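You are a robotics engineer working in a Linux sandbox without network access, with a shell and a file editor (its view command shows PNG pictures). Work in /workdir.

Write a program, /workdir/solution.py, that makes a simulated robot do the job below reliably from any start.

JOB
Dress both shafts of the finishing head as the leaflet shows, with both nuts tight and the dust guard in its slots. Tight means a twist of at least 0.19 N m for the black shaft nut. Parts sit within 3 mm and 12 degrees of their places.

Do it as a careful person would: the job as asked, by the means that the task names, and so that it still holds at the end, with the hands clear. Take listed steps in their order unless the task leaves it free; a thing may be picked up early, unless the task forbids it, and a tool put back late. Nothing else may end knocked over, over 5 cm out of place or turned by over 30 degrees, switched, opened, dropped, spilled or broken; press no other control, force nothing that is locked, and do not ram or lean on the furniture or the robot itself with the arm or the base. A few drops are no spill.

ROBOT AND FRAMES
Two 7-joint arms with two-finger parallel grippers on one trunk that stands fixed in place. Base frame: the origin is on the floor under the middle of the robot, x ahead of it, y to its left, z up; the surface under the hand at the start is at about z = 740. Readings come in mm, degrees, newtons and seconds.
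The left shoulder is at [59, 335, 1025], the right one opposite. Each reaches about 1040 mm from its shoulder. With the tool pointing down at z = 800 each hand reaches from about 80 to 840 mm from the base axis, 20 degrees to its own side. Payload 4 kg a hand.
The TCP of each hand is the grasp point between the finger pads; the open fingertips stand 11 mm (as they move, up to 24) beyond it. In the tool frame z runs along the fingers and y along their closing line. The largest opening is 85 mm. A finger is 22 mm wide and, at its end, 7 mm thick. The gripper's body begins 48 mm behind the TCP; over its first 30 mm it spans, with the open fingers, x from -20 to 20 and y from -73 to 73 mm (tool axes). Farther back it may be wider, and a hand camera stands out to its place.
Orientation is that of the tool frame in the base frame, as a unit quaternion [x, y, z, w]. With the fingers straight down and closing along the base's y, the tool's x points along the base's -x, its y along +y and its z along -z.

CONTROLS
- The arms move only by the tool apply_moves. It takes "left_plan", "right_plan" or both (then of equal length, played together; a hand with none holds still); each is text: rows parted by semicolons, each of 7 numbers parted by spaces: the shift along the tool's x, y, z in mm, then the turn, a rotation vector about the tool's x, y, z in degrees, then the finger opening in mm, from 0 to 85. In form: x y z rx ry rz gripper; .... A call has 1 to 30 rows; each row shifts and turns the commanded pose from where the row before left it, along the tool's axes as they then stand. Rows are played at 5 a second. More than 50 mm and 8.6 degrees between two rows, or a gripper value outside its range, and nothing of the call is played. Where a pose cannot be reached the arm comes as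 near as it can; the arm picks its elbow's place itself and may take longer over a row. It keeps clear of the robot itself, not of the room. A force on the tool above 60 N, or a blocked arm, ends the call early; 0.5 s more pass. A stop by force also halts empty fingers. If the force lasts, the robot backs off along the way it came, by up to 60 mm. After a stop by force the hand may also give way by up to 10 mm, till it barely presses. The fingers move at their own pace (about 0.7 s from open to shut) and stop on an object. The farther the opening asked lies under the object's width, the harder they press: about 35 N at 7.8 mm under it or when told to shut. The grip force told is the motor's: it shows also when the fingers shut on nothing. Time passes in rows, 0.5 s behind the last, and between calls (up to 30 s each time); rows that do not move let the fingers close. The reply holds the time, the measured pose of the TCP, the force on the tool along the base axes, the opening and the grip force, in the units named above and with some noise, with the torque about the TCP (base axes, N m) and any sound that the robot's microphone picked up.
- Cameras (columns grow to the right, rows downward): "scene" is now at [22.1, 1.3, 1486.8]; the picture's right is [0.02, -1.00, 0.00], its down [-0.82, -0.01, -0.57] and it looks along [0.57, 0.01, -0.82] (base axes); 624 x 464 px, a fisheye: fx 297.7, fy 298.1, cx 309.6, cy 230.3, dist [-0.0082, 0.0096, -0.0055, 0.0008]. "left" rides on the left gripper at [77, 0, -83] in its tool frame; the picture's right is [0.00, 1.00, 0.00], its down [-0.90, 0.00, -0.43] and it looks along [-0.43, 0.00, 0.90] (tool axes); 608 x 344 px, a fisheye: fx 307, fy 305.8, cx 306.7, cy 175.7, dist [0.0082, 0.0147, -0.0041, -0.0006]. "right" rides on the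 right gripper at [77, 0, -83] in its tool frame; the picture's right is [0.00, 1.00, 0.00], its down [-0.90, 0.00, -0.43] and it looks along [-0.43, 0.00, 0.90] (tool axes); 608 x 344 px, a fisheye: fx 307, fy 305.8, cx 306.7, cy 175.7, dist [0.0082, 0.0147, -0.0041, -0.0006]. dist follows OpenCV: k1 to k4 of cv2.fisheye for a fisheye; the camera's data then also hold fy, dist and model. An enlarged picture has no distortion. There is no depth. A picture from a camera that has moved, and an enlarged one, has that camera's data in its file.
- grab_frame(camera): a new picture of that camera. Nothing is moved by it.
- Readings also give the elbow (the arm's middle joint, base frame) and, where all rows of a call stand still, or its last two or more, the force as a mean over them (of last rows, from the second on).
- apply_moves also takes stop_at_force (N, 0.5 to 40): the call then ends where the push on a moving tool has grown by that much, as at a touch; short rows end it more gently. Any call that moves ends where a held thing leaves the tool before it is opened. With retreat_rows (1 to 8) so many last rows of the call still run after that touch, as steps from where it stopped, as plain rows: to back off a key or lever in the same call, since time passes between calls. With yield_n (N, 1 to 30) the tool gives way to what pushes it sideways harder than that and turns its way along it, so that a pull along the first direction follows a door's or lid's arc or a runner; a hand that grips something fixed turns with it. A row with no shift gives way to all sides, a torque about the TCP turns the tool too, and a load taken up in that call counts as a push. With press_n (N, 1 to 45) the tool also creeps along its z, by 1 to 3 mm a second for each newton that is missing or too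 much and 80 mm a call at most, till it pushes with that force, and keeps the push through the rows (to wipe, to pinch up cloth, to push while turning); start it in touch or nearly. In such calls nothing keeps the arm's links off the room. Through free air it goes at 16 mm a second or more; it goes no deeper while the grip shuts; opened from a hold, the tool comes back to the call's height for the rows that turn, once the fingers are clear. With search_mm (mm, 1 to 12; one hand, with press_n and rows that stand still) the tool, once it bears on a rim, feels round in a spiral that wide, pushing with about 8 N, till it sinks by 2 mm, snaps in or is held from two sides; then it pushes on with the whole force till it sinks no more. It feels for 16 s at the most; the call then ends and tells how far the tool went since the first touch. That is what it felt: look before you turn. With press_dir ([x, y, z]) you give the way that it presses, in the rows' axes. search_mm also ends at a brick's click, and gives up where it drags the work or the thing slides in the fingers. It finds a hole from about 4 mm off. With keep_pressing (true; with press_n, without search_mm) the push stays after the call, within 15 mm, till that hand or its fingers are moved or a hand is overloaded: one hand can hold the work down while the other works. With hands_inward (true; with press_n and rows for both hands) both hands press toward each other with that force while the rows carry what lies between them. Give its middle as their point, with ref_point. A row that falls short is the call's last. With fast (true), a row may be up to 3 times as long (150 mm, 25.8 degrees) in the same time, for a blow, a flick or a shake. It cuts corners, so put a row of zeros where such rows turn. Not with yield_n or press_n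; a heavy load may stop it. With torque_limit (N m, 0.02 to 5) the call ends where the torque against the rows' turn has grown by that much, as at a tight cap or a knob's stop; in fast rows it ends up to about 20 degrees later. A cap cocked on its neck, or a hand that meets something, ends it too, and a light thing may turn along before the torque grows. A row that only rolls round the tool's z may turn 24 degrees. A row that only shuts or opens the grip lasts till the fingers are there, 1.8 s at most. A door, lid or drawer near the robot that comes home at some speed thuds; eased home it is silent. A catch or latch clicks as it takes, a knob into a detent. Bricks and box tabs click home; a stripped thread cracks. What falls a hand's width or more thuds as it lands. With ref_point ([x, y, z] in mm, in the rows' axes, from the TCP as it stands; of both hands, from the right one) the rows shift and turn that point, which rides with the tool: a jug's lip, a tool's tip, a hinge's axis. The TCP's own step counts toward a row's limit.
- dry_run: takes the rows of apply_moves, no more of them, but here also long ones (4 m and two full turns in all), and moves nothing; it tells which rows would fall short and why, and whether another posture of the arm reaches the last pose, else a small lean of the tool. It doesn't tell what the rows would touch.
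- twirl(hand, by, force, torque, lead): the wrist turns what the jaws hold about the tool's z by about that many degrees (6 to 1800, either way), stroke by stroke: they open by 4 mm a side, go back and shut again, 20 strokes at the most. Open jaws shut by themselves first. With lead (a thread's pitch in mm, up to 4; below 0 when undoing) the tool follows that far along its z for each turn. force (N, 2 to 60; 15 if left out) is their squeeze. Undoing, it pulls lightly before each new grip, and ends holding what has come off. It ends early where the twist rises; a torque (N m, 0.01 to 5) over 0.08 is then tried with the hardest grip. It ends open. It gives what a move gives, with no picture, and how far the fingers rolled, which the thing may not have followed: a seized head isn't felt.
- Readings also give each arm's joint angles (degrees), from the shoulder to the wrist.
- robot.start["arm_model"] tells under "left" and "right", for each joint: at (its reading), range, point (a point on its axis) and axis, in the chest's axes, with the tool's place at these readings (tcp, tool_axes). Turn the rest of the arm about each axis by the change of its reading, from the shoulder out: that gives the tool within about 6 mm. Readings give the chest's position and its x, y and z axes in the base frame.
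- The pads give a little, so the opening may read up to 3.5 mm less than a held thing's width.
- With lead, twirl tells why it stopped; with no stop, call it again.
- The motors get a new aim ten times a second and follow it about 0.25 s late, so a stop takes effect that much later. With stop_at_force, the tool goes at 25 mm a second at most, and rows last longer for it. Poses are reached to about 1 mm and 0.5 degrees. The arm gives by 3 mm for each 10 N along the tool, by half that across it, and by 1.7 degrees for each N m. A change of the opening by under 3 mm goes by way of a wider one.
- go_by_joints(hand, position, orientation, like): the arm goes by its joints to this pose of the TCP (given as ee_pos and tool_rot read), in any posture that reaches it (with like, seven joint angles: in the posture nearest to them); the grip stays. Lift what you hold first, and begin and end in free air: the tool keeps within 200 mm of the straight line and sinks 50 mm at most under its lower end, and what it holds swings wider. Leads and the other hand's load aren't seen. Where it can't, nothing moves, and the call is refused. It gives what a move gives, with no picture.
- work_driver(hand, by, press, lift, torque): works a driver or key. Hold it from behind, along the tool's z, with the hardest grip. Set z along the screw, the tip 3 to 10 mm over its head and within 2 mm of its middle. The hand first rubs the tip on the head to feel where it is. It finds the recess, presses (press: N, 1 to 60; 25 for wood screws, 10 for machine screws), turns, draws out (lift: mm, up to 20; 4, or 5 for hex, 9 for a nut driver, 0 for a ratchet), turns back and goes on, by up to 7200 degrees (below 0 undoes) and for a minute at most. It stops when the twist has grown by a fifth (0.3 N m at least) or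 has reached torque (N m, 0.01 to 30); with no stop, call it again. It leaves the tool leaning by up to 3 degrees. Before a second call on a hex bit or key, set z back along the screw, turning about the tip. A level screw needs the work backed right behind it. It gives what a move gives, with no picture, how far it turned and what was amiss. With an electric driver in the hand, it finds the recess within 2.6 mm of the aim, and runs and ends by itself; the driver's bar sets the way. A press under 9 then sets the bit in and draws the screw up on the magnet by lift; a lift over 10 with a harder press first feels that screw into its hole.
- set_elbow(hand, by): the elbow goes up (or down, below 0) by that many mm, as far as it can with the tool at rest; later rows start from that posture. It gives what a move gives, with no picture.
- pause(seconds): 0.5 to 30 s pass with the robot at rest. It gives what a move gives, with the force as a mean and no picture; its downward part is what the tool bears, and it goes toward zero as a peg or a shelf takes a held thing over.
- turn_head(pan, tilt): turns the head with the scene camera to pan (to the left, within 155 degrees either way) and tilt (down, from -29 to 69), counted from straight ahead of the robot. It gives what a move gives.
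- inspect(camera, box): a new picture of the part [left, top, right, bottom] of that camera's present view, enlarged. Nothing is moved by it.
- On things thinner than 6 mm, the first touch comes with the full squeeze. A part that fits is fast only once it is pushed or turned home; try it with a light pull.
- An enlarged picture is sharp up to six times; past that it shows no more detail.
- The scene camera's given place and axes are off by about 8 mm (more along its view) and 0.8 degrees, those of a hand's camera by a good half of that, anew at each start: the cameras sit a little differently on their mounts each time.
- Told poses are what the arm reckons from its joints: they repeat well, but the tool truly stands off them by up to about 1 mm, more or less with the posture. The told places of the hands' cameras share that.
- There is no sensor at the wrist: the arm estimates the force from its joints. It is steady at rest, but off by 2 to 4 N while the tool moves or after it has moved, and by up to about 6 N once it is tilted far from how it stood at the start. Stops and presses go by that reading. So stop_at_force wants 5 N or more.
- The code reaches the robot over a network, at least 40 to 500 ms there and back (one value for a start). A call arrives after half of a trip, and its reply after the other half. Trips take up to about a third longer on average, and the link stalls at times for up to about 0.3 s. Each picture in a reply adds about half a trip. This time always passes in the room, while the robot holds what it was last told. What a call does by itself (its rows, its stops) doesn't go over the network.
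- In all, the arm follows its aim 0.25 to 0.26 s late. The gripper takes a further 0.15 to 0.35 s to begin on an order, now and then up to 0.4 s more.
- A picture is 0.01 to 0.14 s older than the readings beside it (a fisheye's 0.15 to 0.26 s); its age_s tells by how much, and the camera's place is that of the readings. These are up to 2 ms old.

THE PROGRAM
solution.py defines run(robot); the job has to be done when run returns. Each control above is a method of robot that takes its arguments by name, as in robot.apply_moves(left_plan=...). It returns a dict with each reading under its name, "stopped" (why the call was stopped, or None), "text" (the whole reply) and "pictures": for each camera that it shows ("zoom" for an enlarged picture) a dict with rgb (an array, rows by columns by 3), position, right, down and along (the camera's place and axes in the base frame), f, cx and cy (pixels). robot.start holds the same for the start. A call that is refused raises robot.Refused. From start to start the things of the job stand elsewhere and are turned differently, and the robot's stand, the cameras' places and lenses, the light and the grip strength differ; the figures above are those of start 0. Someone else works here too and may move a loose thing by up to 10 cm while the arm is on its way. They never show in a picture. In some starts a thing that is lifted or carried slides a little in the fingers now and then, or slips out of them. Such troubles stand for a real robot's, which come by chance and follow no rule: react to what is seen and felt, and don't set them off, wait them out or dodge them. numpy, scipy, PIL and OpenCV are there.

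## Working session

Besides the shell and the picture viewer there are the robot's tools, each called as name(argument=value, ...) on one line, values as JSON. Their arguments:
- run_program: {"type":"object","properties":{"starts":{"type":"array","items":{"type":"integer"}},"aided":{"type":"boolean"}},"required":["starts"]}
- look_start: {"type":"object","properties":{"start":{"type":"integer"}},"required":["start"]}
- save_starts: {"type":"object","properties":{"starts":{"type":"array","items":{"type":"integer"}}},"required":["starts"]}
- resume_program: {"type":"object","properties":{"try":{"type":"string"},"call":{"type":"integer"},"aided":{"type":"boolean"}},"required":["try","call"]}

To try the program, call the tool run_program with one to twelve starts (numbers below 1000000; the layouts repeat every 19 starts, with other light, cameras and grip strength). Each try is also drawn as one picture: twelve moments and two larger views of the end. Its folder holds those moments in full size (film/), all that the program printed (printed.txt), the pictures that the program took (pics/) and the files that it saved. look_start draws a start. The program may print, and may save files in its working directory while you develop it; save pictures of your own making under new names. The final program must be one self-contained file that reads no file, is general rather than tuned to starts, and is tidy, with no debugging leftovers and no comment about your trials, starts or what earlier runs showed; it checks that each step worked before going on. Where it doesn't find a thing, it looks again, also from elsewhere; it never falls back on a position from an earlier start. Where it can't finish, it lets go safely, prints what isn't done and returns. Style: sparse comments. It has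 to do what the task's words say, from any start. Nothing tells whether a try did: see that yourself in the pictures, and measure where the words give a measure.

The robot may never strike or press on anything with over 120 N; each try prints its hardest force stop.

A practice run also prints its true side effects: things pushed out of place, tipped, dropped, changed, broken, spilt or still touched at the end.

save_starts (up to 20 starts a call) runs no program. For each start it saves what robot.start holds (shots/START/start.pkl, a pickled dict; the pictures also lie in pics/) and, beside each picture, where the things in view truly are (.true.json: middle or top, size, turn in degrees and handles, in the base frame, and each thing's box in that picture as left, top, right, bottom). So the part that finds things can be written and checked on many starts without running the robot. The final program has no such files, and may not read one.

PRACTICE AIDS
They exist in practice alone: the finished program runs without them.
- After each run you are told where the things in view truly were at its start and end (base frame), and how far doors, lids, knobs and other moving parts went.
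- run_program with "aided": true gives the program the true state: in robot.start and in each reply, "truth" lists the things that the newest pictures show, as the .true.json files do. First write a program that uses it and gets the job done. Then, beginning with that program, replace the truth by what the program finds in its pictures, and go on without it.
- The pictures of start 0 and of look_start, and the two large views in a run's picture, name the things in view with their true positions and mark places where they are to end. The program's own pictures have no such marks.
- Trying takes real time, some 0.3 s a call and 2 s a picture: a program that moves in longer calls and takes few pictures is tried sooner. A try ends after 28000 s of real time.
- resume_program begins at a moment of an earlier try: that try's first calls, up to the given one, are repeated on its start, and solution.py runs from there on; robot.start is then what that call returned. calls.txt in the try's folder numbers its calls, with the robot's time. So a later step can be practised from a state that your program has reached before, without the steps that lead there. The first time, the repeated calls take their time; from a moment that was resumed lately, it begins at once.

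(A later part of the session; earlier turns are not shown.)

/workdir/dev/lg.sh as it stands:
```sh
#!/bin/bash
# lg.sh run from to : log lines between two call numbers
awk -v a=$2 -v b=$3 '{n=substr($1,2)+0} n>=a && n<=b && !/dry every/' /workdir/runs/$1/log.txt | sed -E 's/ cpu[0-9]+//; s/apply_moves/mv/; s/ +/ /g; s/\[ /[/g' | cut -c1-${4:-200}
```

```bash
cd /workdir; for r in runs/02[0-9]_start*/log.txt runs/030*/log.txt; do grep " held " $r | sed -E 's/ cpu[0-9]+//; s/ +/ /g; s/\[ /[/g' | python3 -c "
import sys,re
import numpy as np
for l in sys.stdin:
    m=re.findall(r'\[([-\d. ]+)\]',l)
    if len(m)>=2:
        a=np.array(m[0].split(),float); b=np.array(m[1].split(),float)
        if np.linalg.norm(a)>3 or np.linalg.norm(b[:2])>4: print('$r'.split('/')[1], l.strip()[:120])
"; done; bash dev/lg.sh 030_start1 1283 1700 170 | grep -v "go_by\|dry" | tail -60
```

```text
020_start7 [283 500s p50] apply_moves r {'press_n': 7, 'press_dir': [-0.6453, 0.018, 0.7637], 'search_mm': 2.5} [-3.4 65.2 124.6] F
024_start0 [297 540s p52] apply_moves r {'press_n': 7, 'press_dir': [-0.6342, -0.0008, 0.7732], 'search_mm': 2.5} [-4.3 -71.8 137.2
024_start0 [358 664s p60] apply_moves r {'press_n': 7, 'press_dir': [-0.9999, -0.0031, -0.01], 'search_mm': 2.5} [-11. -79.5 135.6]
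024_start0 [470 849s p75] apply_moves r [-183. -21.8 44.7] F [-1. 1.7 1.1] w 38.5 0.0 j [35 33 -8 125 -105 -19 71] stopped in row 1
024_start0 [527 960s p82] apply_moves r {'press_n': 7, 'press_dir': [-0.0001, 0.0, 1.0], 'search_mm': 2.5} [-0.4 68.3 200.8] F [-1.
024_start0 [615 1429s p95] apply_moves r {'press_n': 8, 'press_dir': [-0.1717, -0.0019, 0.9851], 'search_mm': 3} [60.1 0.4 117.8] F
024_start30 [224 398s p42] apply_moves r {'press_n': 7, 'press_dir': [-0.6452, -0.0065, 0.764], 'search_mm': 2.5} [-6.5 64.1 107.1] 
024_start30 [435 785s p74] apply_moves r {'press_n': 7, 'press_dir': [-0.6406, -0.0032, 0.7679], 'search_mm': 2.5} [-7.8 -70.5 148.3
024_start30 [677 1492s p107] apply_moves r {'press_n': 8, 'press_dir': [-0.1714, -0.0015, 0.9852], 'search_mm': 3} [59.5 -0. 118.3] 
024_start36 [670 1597s p102] apply_moves r {'press_n': 8, 'press_dir': [-0.5013, -0.0013, 0.8653], 'search_mm': 3} [58.9 17.3 118.2]
025_start12 [523 915s p87] apply_moves r {'press_n': 7, 'press_dir': [-0.0001, 0.0, 1.0], 'search_mm': 2.5} [-0.8 68.2 200.6] F [-0.
025_start12 [578 1180s p95] apply_moves r {'press_n': 7, 'press_dir': [-0.0001, 0.0, 1.0], 'search_mm': 2.5} [0.1 -67.6 208.6] F [1.
025_start12 [619 1420s p101] apply_moves r {'press_n': 8, 'press_dir': [0.0027, -0.0003, 1.0], 'search_mm': 3} [59.2 0.1 116.5] F [-
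025_start15 [447 856s p73] apply_moves r {'press_n': 7, 'press_dir': [-0.6478, 0.0017, 0.7618], 'search_mm': 2.5} [-0.8 64.8 159.8] 
025_start4 [468 780s p73] apply_moves l [-156.9 -102.5 89.6] F [0.5 -0.6 0.3] w 38.4 0.1 j [6 55 -51 99 -108 -15 154] stopped in ro
025_start4 [526 880s p81] apply_moves l [-19.1 53.7 243.9] F [0. 0.6 0.7] w 38.1 0.0 j [-8 39 -54 93 -122 -30 143] stopped in row 1
025_start5 [91 161s p24] apply_moves l [-2. 83.8 252.9] F [0.4 -1.3 -0.3] w 38.0 0.1 j [4 18 -15 122 92 -36 -52] stopped in row 11 
027_start5 [693 1522s p101] apply_moves r {'press_n': 8, 'press_dir': [0.0014, -0.0038, 1.0], 'search_mm': 3} [61. 0.3 115.9] F [-0
027_start6 [445 824s p70] apply_moves r {'press_n': 7, 'press_dir': [-0.0061, -0.0044, 1.0], 'search_mm': 2.5} [-0.2 -67.9 176.9] F
027_start6 [542 983s p83] apply_moves r {'press_n': 7, 'press_dir': [-0.0001, 0.0, 1.0], 'search_mm': 2.5} [0.5 68.2 201.2] F [1. -
027_start6 [590 1216s p90] apply_moves r {'press_n': 7, 'press_dir': [-0.0001, 0.0, 1.0], 'search_mm': 2.5} [-0.2 -68. 208.7] F [-0
027_start6 [631 1449s p96] apply_moves r {'press_n': 8, 'press_dir': [-0.1731, -0.0012, 0.9849], 'search_mm': 3} [57. -1. 117.8] F 
027_start9 [386 676s p67] apply_moves r {'press_n': 7, 'press_dir': [-0.3441, 0.0011, 0.9389], 'search_mm': 2.5} [-2.9 -69.3 151.1]
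027_start9 [542 966s p87] apply_moves l {'press_n': 7, 'press_dir': [-0.0002, 0.0, 1.0], 'search_mm': 2.5} [-0.5 68.8 199.9] F [-1.
027_start9 [633 1430s p100] apply_moves r {'press_n': 8, 'press_dir': [-0.0018, -0.002, 1.0], 'search_mm': 3} [58.1 0.5 116.4] F [1
029_start3 [92 169s p23] apply_moves l [-95.8 78.4 137.7] F [1.4 2.2 0. ] w 25.2 0.1 j [15 33 7 113 -62 57 -13] stopped in row 30 (
030_start1 [342 574s p64] held black bristle wheel 0.82 [0.6 -3.1 1.3] [-2. 0.4 -0.3]
030_start1 [427 718s p75] held blue scouring drum 0.84 [3.2 -1.4 -1.1] [-1.6 -2.7 -1.3]
030_start1 [430 729s p75] apply_moves r {'press_n': 7, 'press_dir': [-0.6355, 0.0531, 0.7703], 'search_mm': 2.5} [-2.5 65.3 126.2] 
030_start1 [458 782s p79] held white cloth mop 0.68 [0.1 -3.5 -0.5] [-0.2 0.4 -6.2]
030_start1 [461 793s p79] apply_moves r {'press_n': 7, 'press_dir': [-0.6472, -0.0025, 0.7623], 'search_mm': 2.5} [-5.1 -70.2 137.1
030_start1 [583 1010s p96] apply_moves l [-11.3 173.8 55.3] F [-0.9 1.7 0.1] w 44.0 0.1 j [51 51 52 124 48 -39 -68] stopped in row 
030_start1 [705 1199s p112] held steel flange 0.78 [-3.9 1.4 -1.2] [-3.1 -6.4 -2. ]
030_start1 [740 1269s p116] held steel flange 0.41 [2.5 -2.7 0.1] [-0.1 -0.8 0.1]
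030_start1 [747 1293s p117] held steel flange 0.38 [-3.4 2.7 0.5] [-0.2 -1.1 2. ]
030_start1 [1225 2011s p209] apply_moves l [-201. 167.7 43.5] F [-0.8 1.5 1. ] w 25.2 0.1 j [4 36 -25 117 27 33 -28] stopped in row
030_start1 [1226 2012s p209] apply_moves l [-201.1 167.7 43.4] F [-0.5 3.4 1.8] w 25.2 0.0 j [4 36 -25 117 27 33 -28] stopped in ro
030_start1 [1295 2271s p219] apply_moves l {'press_n': 8, 'press_dir': [-0.3362, 0.0021, 0.9418], 'search_mm': 3} [60.5 -0.2 118. ]
030_start1 [1330 2333s p223] apply_moves l {'press_n': 8, 'press_dir': [-0.3393, 0.0022, 0.9407], 'search_mm': 3} [55.6 -3.8 118.7]
030_start1 [1371 2414s p228] apply_moves l {'press_n': 8, 'press_dir': [-0.3673, 0.0046, 0.9301], 'search_mm': 3} [60.5 -2.5 119.3]
030_start1 [1406 2472s p232] apply_moves l {'press_n': 8, 'press_dir': [-0.3418, 0.0015, 0.9398], 'search_mm': 3} [60.3 -3.3 119.3]
030_start1 [1464 2578s p239] apply_moves l {'press_n': 8, 'press_dir': [-0.1708, 0.0016, 0.9853], 'search_mm': 3} [60.4 2.3 118. ] 
030_start1 [1482 2623s p241] apply_moves l {'press_n': 8, 'press_dir': [-0.1718, 0.0015, 0.9851], 'search_mm': 3} [59.3 3.4 117.2] 
030_start1 [1500 2655s p243] apply_moves l {'press_n': 8, 'press_dir': [-0.3422, 0.0025, 0.9396], 'search_mm': 3} [59.4 -3. 118. ] 
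030_start1 [1518 2687s p245] apply_moves l {'press_n': 8, 'press_dir': [-0.3413, 0.0021, 0.9399], 'search_mm': 3} [58.8 -3.8 119. ]
030_start1 [1536 2719s p247] apply_moves l {'press_n': 8, 'press_dir': [-0.171, 0.0017, 0.9853], 'search_mm': 3} [60.3 3.8 118.8] F
030_start1 [1572 2822s p252] apply_moves l {'press_n': 8, 'press_dir': [-0.1736, 0.0, 0.9848], 'search_mm': 3} [55.5 3.5 135.8] F [
030_start15 [434 851s p78] held orange spacer 0.60 [-2.1 2.3 2.5] [1.4 2.7 0.8]
030_start15 [437 861s p78] apply_moves l {'press_n': 7, 'press_dir': [-0.389, 0.0119, 0.9211], 'search_mm': 2.5} [-0.7 67.4 150.7] F
030_start15 [497 971s p86] apply_moves r {'press_n': 7, 'press_dir': [-0.6405, 0.0032, 0.768], 'search_mm': 2.5} [-1.9 65.1 159.5] F
030_start4 [83 134s p23] apply_moves l [-0.9 178.2 52.1] F [0.4 0.5 -2. ] w 38.4 0.0 j [38 55 34 121 22 -52 -35] stopped in row 1 (
030_start4 [1125 2033s p193] apply_moves r {'press_n': 8, 'press_dir': [-0.5159, -0.0, 0.8566], 'search_mm': 3} [66.7 10.1 122. ] F
030_start8 [348 576s p57] apply_moves l {'press_n': 7, 'press_dir': [-0.6354, -0.0155, 0.772], 'search_mm': 2.5} [-3.8 -63.4 137.5]
030_start8 [811 1650s p121] apply_moves l {'press_n': 8, 'press_dir': [-0.3382, 0.0015, 0.9411], 'search_mm': 3} [58.1 0.6 118. ] F
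030_start8 [829 1684s p123] apply_moves l {'press_n': 8, 'press_dir': [-0.3387, 0.0013, 0.9409], 'search_mm': 3} [55.9 -4.7 117.8] 
030_start8 [865 1763s p127] apply_moves l {'press_n': 8, 'press_dir': [-0.3375, 0.0028, 0.9413], 'search_mm': 3} [55.7 -4.4 118. ] 
030_start8 [883 1796s p129] apply_moves l {'press_n': 8, 'press_dir': [-0.3448, 0.0023, 0.9387], 'search_mm': 3} [58.4 -2.4 117.9] 
030_start8 [901 1837s p131] apply_moves l {'press_n': 8, 'press_dir': [-0.3388, 0.0029, 0.9409], 'search_mm': 3} [63.1 -8. 119.8] F
030_start8 [919 1869s p133] apply_moves l {'press_n': 8, 'press_dir': [-0.3423, 0.0028, 0.9396], 'search_mm': 3} [60.5 -3.9 119. ] 
030_start8 [937 1902s p135] apply_moves l {'press_n': 8, 'press_dir': [-0.335, 0.003, 0.9422], 'search_mm': 3} [61.9 -4. 118.9] F [
[1555 2762s p249] mv l [59.4 4. 137.7] F [-1.7 1.5 -0.8] w 5.2 33.9 j [14 61 -30 40 17 79 60] 
[1557 2764s p250] guard None None guess [58.2 4.1 29.8] None
[1558 2765s p250] mv l [59. 1.9 142.7] F [-1. 6. -0.1] w 4.8 33.2 j [14 60 -29 41 18 78 58] 
[1559 2766s p250] mv l {'stop_at_force': 6} [59.8 1.1 138.6] F [1.1 5.2 0.3] w 4.8 33.9 j [14 60 -29 42 18 77 58] stopped in row 3 (left hand): the force on the tool chan
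[1560 2784s p250] mv l {'press_n': 8, 'press_dir': [-0.1736, 0.0, 0.9848], 'search_mm': 3} [59.5 5.6 137.5] F [-1. -6.8 8.7] w 4.8 33.9 j [13 60 -30 44 16 75 59] the left
[1561 2784s p250] mv l [59.2 5.4 137.6] F [-0.2 -3. 0.7] w 5.2 33.7 j [14 60 -29 41 16 78 60] 
[1563 2786s p251] guard None None guess [58.9 5.9 29.3] None
[1564 2788s p251] mv l [60.7 4.3 144. ] F [1.1 3.4 0.4] w 5.2 33.7 j [14 60 -29 40 17 79 59] 
[1565 2789s p251] mv l {'stop_at_force': 6} [61. 3.8 137. ] F [0. -0.1 1.2] w 5.2 33.6 j [14 61 -28 41 17 78 59] stopped in row 4 (left hand): the force on the tool chang
[1566 2806s p251] mv l {'press_n': 8, 'press_dir': [-0.1736, 0.0, 0.9848], 'search_mm': 3} [62.8 4.2 135.9] F [-3.8 -1. 10. ] w 5.2 33.8 j [14 61 -28 40 16 78 60] the lef
[1567 2808s p251] mv l [61.3 5.4 139.2] F [0.3 3.8 0.6] w 5.2 33.9 j [14 60 -28 41 16 78 59] 
[1569 2809s p252] guard None None guess [61.5 5.9 31.2] None
[1570 2810s p252] mv l [58.5 2.2 141.3] F [0.9 5.7 -1. ] w 4.8 33.3 j [15 60 -28 40 16 78 59] 
[1571 2812s p252] mv l {'stop_at_force': 6} [58.9 1.8 137. ] F [0.4 5.6 2.4] w 4.8 33.5 j [15 60 -28 42 16 77 59] stopped in row 4 (left hand): the force on the tool chan
[1572 2822s p252] mv l {'press_n': 8, 'press_dir': [-0.1736, 0.0, 0.9848], 'search_mm': 3} [55.5 3.5 135.8] F [0.9 4.9 1.5] w 5.2 33.5 j [13 59 -28 45 15 74 59] stopped i
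[1572 2822s p252] TROUBLE the dust guard does not go into its slots
[1573 2824s p252] mv l [95.1 -1.5 136.3] F [-17.1 5.7 -6.9] w 4.8 33.6 j [19 73 -26 11 16 95 65] 
[1575 2825s p253] guard None None guess [92.3 -0.4 28. ] None
[1576 2827s p253] mv l [98. -1.7 136.5] F [-28.2 4. -2. ] w 5.2 33.7 j [20 74 -26 8 16 96 66] 
[1577 2828s p253] mv l {'stop_at_force': 6} [95.6 -1.8 136.4] F [-7.6 4. 2. ] w 5.2 33.5 j [19 72 -26 13 15 94 65] stopped in row 5 (left hand): the force on the tool cha
[1578 2836s p253] mv l {'press_n': 8, 'press_dir': [-0.1736, 0.0, 0.9848], 'search_mm': 3} [87.4 -1.1 135.8] F [0.7 -1.3 9.6] w 5.2 34.0 j [17 67 -26 25 15 86 64] the lef
[1579 2837s p253] mv l [96.5 0.2 135.8] F [-15.1 2.7 2.2] w 5.2 33.8 j [19 73 -26 11 15 95 66] 
[1581 2838s p254] guard None None guess [93.1 0.2 27.6] None
[1582 2840s p254] mv l [98.4 0. 135.9] F [-28. 4.8 -3.1] w 5.2 33.6 j [19 73 -25 10 15 96 65] 
[1583 2841s p254] mv l {'stop_at_force': 6} [95.8 -0.4 136.2] F [-7.7 5.1 2.8] w 5.2 33.9 j [19 73 -25 12 15 95 65] stopped in row 3 (left hand): the force on the tool ch
[1584 2858s p254] mv l {'press_n': 8, 'press_dir': [-0.1736, 0.0, 0.9848], 'search_mm': 3} [90.3 0.3 135.1] F [0.7 -1.6 9.1] w 5.2 33.7 j [17 68 -25 23 14 88 65] the left
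[1585 2859s p254] mv l [96.8 0.2 135.4] F [-14.3 3.4 -1. ] w 4.8 33.6 j [19 73 -25 11 14 95 66] 
[1587 2861s p255] guard None None guess [93. 0.4 27.2] None
[1588 2862s p255] mv l [98.2 -0.5 135.4] F [-26. 5.2 -1.2] w 5.2 33.6 j [20 74 -24 9 14 96 66] 
[1589 2863s p255] mv l {'stop_at_force': 6} [95.9 -0.6 135.3] F [-7. 4.9 2.1] w 4.8 33.8 j [19 73 -24 11 14 95 66] stopped in row 3 (left hand): the force on the tool cha
[1590 2881s p255] mv l {'press_n': 8, 'press_dir': [-0.1736, 0.0, 0.9848], 'search_mm': 3} [89.8 0.4 134.7] F [0.6 -1.9 6.4] w 5.2 33.6 j [17 68 -24 24 13 87 65] the left
[1591 2882s p255] mv l [96.7 0.3 134.7] F [-15.1 3.2 -1.1] w 5.2 34.0 j [19 73 -24 11 13 95 65] 
[1593 2883s p256] guard None None guess [93.2 0.8 26.5] None
[1594 2885s p256] mv l [98. -0.1 134.9] F [-28.1 4.3 -2.2] w 5.2 33.5 j [20 74 -23 9 13 96 66] 
[1595 2886s p256] mv l {'stop_at_force': 6} [95.7 -0.3 135.1] F [-6.3 3.4 1.9] w 5.2 33.5 j [19 72 -23 12 13 95 65] stopped in row 4 (left hand): the force on the tool ch
[1596 2903s p256] mv l {'press_n': 8, 'press_dir': [-0.1736, 0.0, 0.9848], 'search_mm': 3} [92.9 0.8 134.5] F [-1.6 -4.5 7.7] w 5.2 33.4 j [17 68 -23 23 12 87 64] the lef
[1596 2903s p256] TROUBLE the dust guard does not go into its slots
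[1596 2903s p256] GAVE UP the dust guard in its slots
[1597 2904s p256] mv l [97.1 0.5 134.7] F [-19.3 0.1 0.2] w 5.2 33.3 j [19 73 -23 10 12 96 66] 
[1599 2906s p257] guard None None guess [93.2 0.6 26.5] None
[1600 2907s p257] mv l [98.7 0.4 134.3] F [-28.9 2.9 -1.8] w 5.2 33.4 j [20 74 -22 8 12 97 66] 
[1601 2908s p257] mv l {'stop_at_force': 6} [96.2 0. 134.6] F [-6.8 4.2 3. ] w 4.8 33.8 j [20 73 -22 11 12 95 66] stopped in row 4 (left hand): the force on the tool chan
[1602 2916s p257] mv l {'press_n': 8, 'press_dir': [-0.1736, 0.0, 0.9848], 'search_mm': 3} [88. -0.3 134.4] F [0.6 -1.2 6.4] w 5.2 33.4 j [18 68 -22 24 12 87 65] the left
[1603 2917s p257] mv l [97. 0.9 134.7] F [-15.7 1.7 -0.6] w 5.2 33.7 j [20 74 -22 8 12 97 66] 
[1605 2918s p258] guard None None guess [93.2 1.8 26.5] None
[1606 2920s p258] mv l [98.9 0.6 134.5] F [-28.2 4.7 -0.9] w 5.2 34.0 j [20 73 -22 11 12 95 66] 
[1607 2921s p258] mv l {'stop_at_force': 6} [96.2 0.6 134.5] F [-7.9 5.9 1.9] w 4.8 33.6 j [19 72 -22 13 12 94 66] stopped in row 4 (left hand): the force on the tool cha
[1608 2938s p258] mv l {'press_n': 8, 'press_dir': [-0.1736, 0.0, 0.9848], 'search_mm': 3} [90.7 0.8 133.9] F [0.3 -2.3 6.4] w 5.2 34.1 j [18 68 -22 23 11 87 66] the left
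[1609 2940s p258] mv l [97.5 0.5 134. ] F [-16.2 1.3 -1.8] w 5.2 33.7 j [20 74 -21 8 11 97 66] 
[1611 2941s p259] guard None None guess [93.5 1.4 25.9] None
[1612 2942s p259] mv l [98.3 0.4 133.9] F [-28.7 5.8 -2. ] w 5.2 33.9 j [19 72 -21 13 11 93 66] 
[1613 2944s p259] mv l {'stop_at_force': 6} [96.2 0.1 134.2] F [-6.7 4. 2.4] w 5.2 33.7 j [19 71 -21 15 11 92 65] stopped in row 5 (left hand): the force on the tool chan
[1614 2961s p259] mv l {'press_n': 8, 'press_dir': [-0.1736, 0.0, 0.9848], 'search_mm': 3} [93.3 0.1 133.8] F [-2.7 -2.5 8.8] w 5.2 34.3 j [18 69 -21 21 10 88 66] the lef
[1615 2962s p259] mv l [97.5 -0.1 133.7] F [-17. 0.2 0.1] w 5.2 34.2 j [19 72 -21 12 10 94 66] 
[1617 2963s p260] guard None None guess [94.4 0.5 25.5] None
[1618 2965s p260] mv l [98.9 0.1 133.7] F [-28.8 4.3 -0.6] w 5.2 34.2 j [20 73 -21 11 10 95 66] 
[1619 2966s p260] mv l {'stop_at_force': 6} [96.2 0. 133.8] F [-8.7 5.7 1.5] w 5.2 33.7 j [19 72 -20 14 10 93 66] stopped in row 4 (left hand): the force on the tool chan
[1620 2974s p260] mv l {'press_n': 8, 'press_dir': [-0.1736, 0.0, 0.9848], 'search_mm': 3} [88.3 -0.2 133.4] F [0. 0.1 10.2] w 5.2 33.7 j [18 67 -21 24 10 86 65] the left
[1620 2974s p260] TROUBLE the dust guard does not go into its slots
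[1620 2974s p260] end
```

```bash
cd /workdir; bash dev/lg.sh 030_start1 1526 1556 230 | grep -v "go_by\|dry" | tail -22
```

```text
[1528 2705s p246] mv l {'stop_at_force': 7} [58.9 3.7 117.7] F [-1.3 3.1 1.9] w 36.0 0.2 j [12 62 -32 44 20 74 57] 
[1529 2706s p246] mv l [58.7 3.6 118.6] F [-0.1 2.1 1.7] w 4.8 33.3 j [12 62 -32 44 20 75 57] 
[1530 2708s p246] mv l [59. 2.9 138.3] F [-0.2 0.3 0.4] w 4.8 33.4 j [13 61 -32 42 20 77 57] 
[1531 2709s p246] mv l [59.1 -0.4 146.1] F [-1.2 0.4 -0.9] w 4.8 33.4 j [13 61 -32 40 20 79 57] 
[1533 2710s p247] guard [59. -3.2 37.4] [-0. 0.1 0.2] guess [59. 0. 37.6] 0.87
[1534 2712s p247] mv l [58.5 3. 142.2] F [-0.7 0.7 1. ] w 4.8 33.8 j [13 60 -32 42 20 78 57] 
[1535 2713s p247] mv l {'stop_at_force': 6} [58.8 2.3 136.8] F [-0.3 2.6 1.5] w 4.8 33.1 j [13 61 -32 42 20 77 57] stopped in row 4 (left hand): the force on the tool changed by as much as w
[1536 2719s p247] mv l {'press_n': 8, 'press_dir': [-0.171, 0.0017, 0.9853], 'search_mm': 3} [60.3 3.8 118.8] F [-1.8 1.5 2. ] w 4.8 33.8 j [13 62 -32 42 20 76 58] stopped in row 2 (left hand): it sank and bears again, or is held 
[1537 2720s p247] mv l [60.3 3.8 118.9] F [-1.8 1.5 2.4] w 14.0 0.0 j [13 62 -32 42 20 76 58] 
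[1538 2721s p247] mv l [60.1 3.1 158.9] F [0.6 1.8 2.1] w 14.0 0.0 j [14 61 -32 38 19 82 58] 
[1540 2724s p247] mv l [-11.2 39.3 340.6] F [-1. 1.5 0.3] w 14.0 0.0 j [12 45 -34 37 15 98 57] 
[1542 2727s p248] guard [59. 3. 10.1] [-0. 0.7 0. ] guess [59. 0. 9.] 0.94
[1544 2733s p248] mv l [58.5 2.8 157. ] F [0.9 2.4 2.9] w 36.0 0.0 j [14 60 -31 39 18 80 58] 
[1546 2737s p248] mv l {'stop_at_force': 7} [59.1 3.2 117.7] F [-1.4 4.2 2.7] w 36.0 0.1 j [13 62 -31 44 18 75 58] 
[1547 2738s p248] mv l [59.1 3.3 118. ] F [-1.4 4. 2.1] w 4.8 34.1 j [13 62 -31 44 18 75 58] 
[1548 2740s p248] mv l [59.8 3.2 138.1] F [-0.2 3.3 0.7] w 4.8 33.9 j [13 61 -31 41 18 77 58] 
[1549 2741s p248] mv l [60. 0.5 145.6] F [-1. 4.2 0.6] w 4.8 33.4 j [14 61 -31 40 18 79 58] 
[1551 2742s p249] guard None None guess [59.9 1. 37.3] None
[1552 2743s p249] mv l [59. -0.2 142. ] F [-1.5 2.7 0.5] w 4.8 33.5 j [14 61 -31 40 18 78 58] 
[1553 2744s p249] mv l {'stop_at_force': 6} [59.5 0.6 139.6] F [1.2 2.7 0.6] w 4.8 33.6 j [14 61 -30 41 18 78 58] stopped in row 3 (left hand): the force on the tool changed by as much as w
[1554 2762s p249] mv l {'press_n': 8, 'press_dir': [-0.1736, 0.0, 0.9848], 'search_mm': 3} [58.6 4.4 137.9] F [-1.2 -1.3 8.5] w 4.8 33.6 j [13 60 -30 43 17 76 58] the left tool went since the first touch: [-1.9, 3.3, -1.2]
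[1555 2762s p249] mv l [59.4 4. 137.7] F [-1.7 1.5 -0.8] w 5.2 33.9 j [14 61 -30 40 17 79 60] 
```

```bash
cd /workdir; cat dev/ed.py; cat dev/lib.py | head -60; grep -n "def lifted" -A4 src/a_geom.py; cat dev/mockall.sh; sed -n 1,135p src/e_bench.py
```

```text
def edit(f,*pairs):
    p='/workdir/src/'+f; s=open(p).read()
    for a,b in zip(pairs[::2],pairs[1::2]):
        if isinstance(a,tuple):
            i=s.index(a[0]); j=s.index(a[1],i+1) if a[1] else len(s); s=s[:i]+b+s[j:]
        else:
            assert s.count(a)==1,(s.count(a),a); s=s.replace(a,b)
    open(p,'w').write(s)
import glob,pickle,time,sys
from PIL import Image
for _f in sorted(glob.glob('/workdir/src/[a-z]_*.py')): exec(compile(open(_f).read(),_f,'exec'))
np.set_printoptions(precision=2,suppress=True,linewidth=160)
def overlay(v,outline,pose,col=(255,0,255),im=None):
    im=v.rgb.copy() if im is None else im
    for u in v.trace(outline,pose)[1]: cv2.circle(im,tuple(np.round(u*8).astype(int)),9,col,-1,cv2.LINE_AA,3)
    return im
def sheet(ims,cols,size,out='/tmp/a.png'):
    ims=[cv2.resize(i,(size,int(size*i.shape[0]/i.shape[1])),interpolation=cv2.INTER_AREA) for i in ims]
    h=max(i.shape[0] for i in ims); c=np.zeros((h*((len(ims)+cols-1)//cols),cols*size,3),np.uint8)
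    for k,i in enumerate(ims): c[k//cols*h:k//cols*h+i.shape[0],k%cols*size:(k%cols+1)*size]=i
    Image.fromarray(c).save(out)
def label(im,t):
    cv2.putText(im,t,(5,28),0,0.9,(0,0,0),4); cv2.putText(im,t,(5,28),0,0.9,(255,255,0),2); return im
def unpack(t):
    v=View(t[0],Pose(t[1],t[2]),Pose(t[3],t[4])); v.open=t[5]; return v
def dataset(s):
    D=pickle.load(open(sorted(glob.glob('/workdir/runs/*_start%d/survey.pkl'%s))[-1],'rb'))
    for k in('wide','leaf'): D[k]=unpack(D[k])
    for k in('scene','left','right','left_cal','right_cal'): D[k]=[unpack(t) for t in D[k]]
    return D
KINDS={k.name:k for k in KIT}
def registered(s):
    D=dataset(s); h=Pose(*pickle.load(open('/workdir/dev/scene_reg.pkl','rb'))[s])
    for v in D['scene']+[D['leaf'],D['wide']]: v.told=h.inv()@v.told
    st=pickle.load(open('/workdir/shots/%d/start.pkl'%s,'rb'))
    D['parts']=[(KINDS[t['name']],np.array(t['centre'])-D['frame'],t.get('tilt',0),t) for t in D['truth'] if t['name'] in KINDS]
    return D
def getview(f):
    t,m=pickle.load(open(f,'rb')); return unpack(t),[Pose(*x) if isinstance(x,tuple) else KINDS.get(x,x) if isinstance(x,str) else x for x in m]
def showviews(files,cols=4,size=480):
    ims=[]
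    for f in files:
        v,m=getview(f); im=v.rgb.copy(); im[v.open==0]=im[v.open==0]//2+np.array([0,0,60],np.uint8)
        if isinstance(m[0],Kind):
            if m[1]: overlay(v,m[0].outline,m[1],im=im)
        elif m[0]: overlay(v,GUARD.outline,m[0],im=im)
        ims.append(label(im,f.split('/')[-1][:-4]))
    sheet(ims,cols,size)
88:def lifted(pose, z):
89-    return pose.shifted(UP * max(0, z - pose.p[2]))
90-
91-
92-def circle(radius, z, count, x=0.0, y=0.0):
cd /workdir; python3 dev/mock.py 0 2 4 6 8 10 12 14 16 18 > /tmp/o1 2>&1 &  python3 dev/mock.py 1 3 5 7 9 11 13 15 17 > /tmp/o2 2>&1; wait; cat /tmp/o1 /tmp/o2 | cut -c1-${1:-400}


# ---------------------------------------------------------------- what is on the bench

# Colours beside the board's wood: log red/green, log blue/green, their tolerance, range of log brightness.
PALETTE = [
    ('wood', 0, 0, 0.06, -0.7, 0.25), ('table', -0.26, 0.22, 0.035, -0.4, 0.2), ('teal', -0.62, 0.32, 0.1, -0.8, 0),
    ('steel', -0.16, 0.26, 0.035, -0.1, 0.7), ('cream', -0.11, 0.14, 0.035, 0, 0.5),
    ('dark', -0.14, 0.27, 0.05, -1.3, -0.5), ('dark', -0.07, 0.12, 0.05, -1.7, -1.2),
    ('brass', 0.06, -0.56, 0.08, -0.6, 0.35), ('brass', -0.1, -0.3, 0.08, 0.5, 0.9),
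    ('orange', 0.36, -0.38, 0.1, -0.5, 0.15), ('red', 0.7, 0.1, 0.12, -1.2, -0.5),
    ('blue', -0.62, 0.7, 0.11, -0.8, -0.2), ('green', -0.68, -0.18, 0.11, -0.6, 0.05),
]
# How a part may lie (flat, leaning, on edge, upside down), with its handicap on a ledge and on the level.
ATTITUDES = [([UP], 0.03, 0), (cone([14, 28, 42, 56]), 0, 0.2), (cone([75, 90]), 0.05, 0.1),
             (cone([180, 165, 150]), 0.08, 0.08)]


def shades(view):
    """Log red/green, log blue/green and log brightness of each pixel."""
    level = np.log(cv2.GaussianBlur(view.rgb.astype(np.float32), (0, 0), 1) + 12)
    return np.dstack([level[..., 0] - level[..., 1], level[..., 2] - level[..., 1], level[..., 1]])


def wood_shade(view, shade):
    pixels = view.project(grid(np.arange(-150, 135, 5), np.arange(-350, 350, 5), [0]))
    seen = view.sample(shade, pixels[None])[0][view.shows(pixels)]
    wood = seen[(abs(seen[:, 0] - 0.15) < 0.13) & (abs(seen[:, 1] + 0.25) < 0.14)]
    return np.median(wood, 0) if len(wood) > 60 else np.array([0.15, -0.25, 4.95])


def colour_misfits(view):
    """For each colour of the palette, how far off it each pixel is; strong colours may be stronger still."""
    shade = shades(view)
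    red, blue, light = np.moveaxis(shade - wood_shade(view, shade), -1, 0)
    misfits = {}
    for name, r, b, width, low, high in PALETTE:
        strength = np.hypot(r, b)
        gain = np.clip((red * r + blue * b) / strength ** 2, 1, 1.7) if strength > 0.5 else 1
        misfit = (np.hypot(red - gain * r, blue - gain * b) / (gain * width)) ** 2
        misfit += ((light - np.clip(light, low, high)) / 0.12) ** 2
        misfits[name] = np.minimum(misfits.get(name, np.inf), misfit)
    return misfits


def colour_mask(view, kind):
    """Where a picture could be showing this kind of part."""
    return colour_misfits(view)[kind.colour] < 25


def colour_share(view, mask, kind, pose):
    """How much of a part's outer face shows its colour."""
    levels = kind.levels[kind.radii == kind.radius]
    level = levels[-1] - 1 if pose.into(view.camera.p)[2] > kind.height / 2 else levels[0] + 1
    radius = (kind.radius + kind.bore) / 2 if kind.bore else kind.radius - 6
    pixels = view.project(pose.out(circle(radius, level, 30)[:, :3]))
    return view.sample(mask.astype(np.float32), pixels[None])[0].mean()


def overhang(point):
    return box_distance(point[:2], TABLE[0][:2], TABLE[1][:2])


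def on_ledge(kind, pose):
    return np.ptp(floor_height(pose.out(kind.middle) + circle(kind.radius + 6, 0, 24)[:, :3])) > 0


def grounded(kind, pose):
    """A part's pose, raised if the fit has it sunk into the bench."""
    points = pose.out(kind.hull)
    gap = (points[:, 2] - floor_height(points)).min()
    return pose.shifted(-gap * UP) if -3 < gap < 1.5 else pose


def identify(views, mask, kind, middle, radius, enough):
    """The best (credit, pose) for a part near middle; mask holds its colour in the last view."""
    best = 0.0, None
    for axes, *handicaps in ATTITUDES[:3 if kind.reversible else 4]:
        fit, pose = locate(views, kind, middle, radius, axes)
        if pose is None or overhang(pose.out(kind.middle)) > 0 or colour_share(views[-1], mask, kind, pose) < 0.4:
            continue
        credit = fit - handicaps[not on_ledge(kind, pose)]
        best = max(best, (credit, pose), key=lambda item: item[0])
        if best[0] > enough and (len(axes) > 1 or not on_ledge(kind, best[1])):
            break
    return best


@dataclass(eq=False)
class Part:
    kind: Kind
    pose: Pose
    credit: float = 0.0             # how well it was last seen
    failed: list = field(default_factory=list)      # grips that came to nothing
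    dropped: bool = False

    @property
    def middle(self):
        return self.pose.out(self.kind.middle)

    @property
    def on_edge(self):
        return abs(self.pose.z[2]) < 0.35


class Bench:
    """Where things are, in the finishing head's frame."""

    def __init__(self):
        self.parts = []
        self.stacks = {side: [] for side in SIDES}
        self.guard = None
        self.leaflet = None

    def seat(self, side):
        return COLLAR_Z + sum(part.kind.height for part in self.stacks[side])

    def fitted(self):
        return [part for stack in self.stacks.values() for part in stack]

    def loose(self, kind):
        return [part for part in self.parts if part.kind is kind]

    def wanted(self, kind):
        return KIT.count(kind) - sum(part.kind is kind for part in self.fitted())

    def shaft_hulls(self):
        """Hulls of the shafts and of what is on them."""
        hulls = []
        for side, sign in SIDES.items():
            hulls.append(circle(21, COLLAR_Z, 12, y=sign * SHAFT_Y)[:, :3])
            hulls.append(grid([-7, 7], sign * SHAFT_Y + np.array([-7, 7]), [COLLAR_Z, SQUARE_TOP[side] + STUD]))
        return hulls + [part.pose.out(1.04 * part.kind.hull) for part in self.fitted()]

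    def survey(self, view):
```

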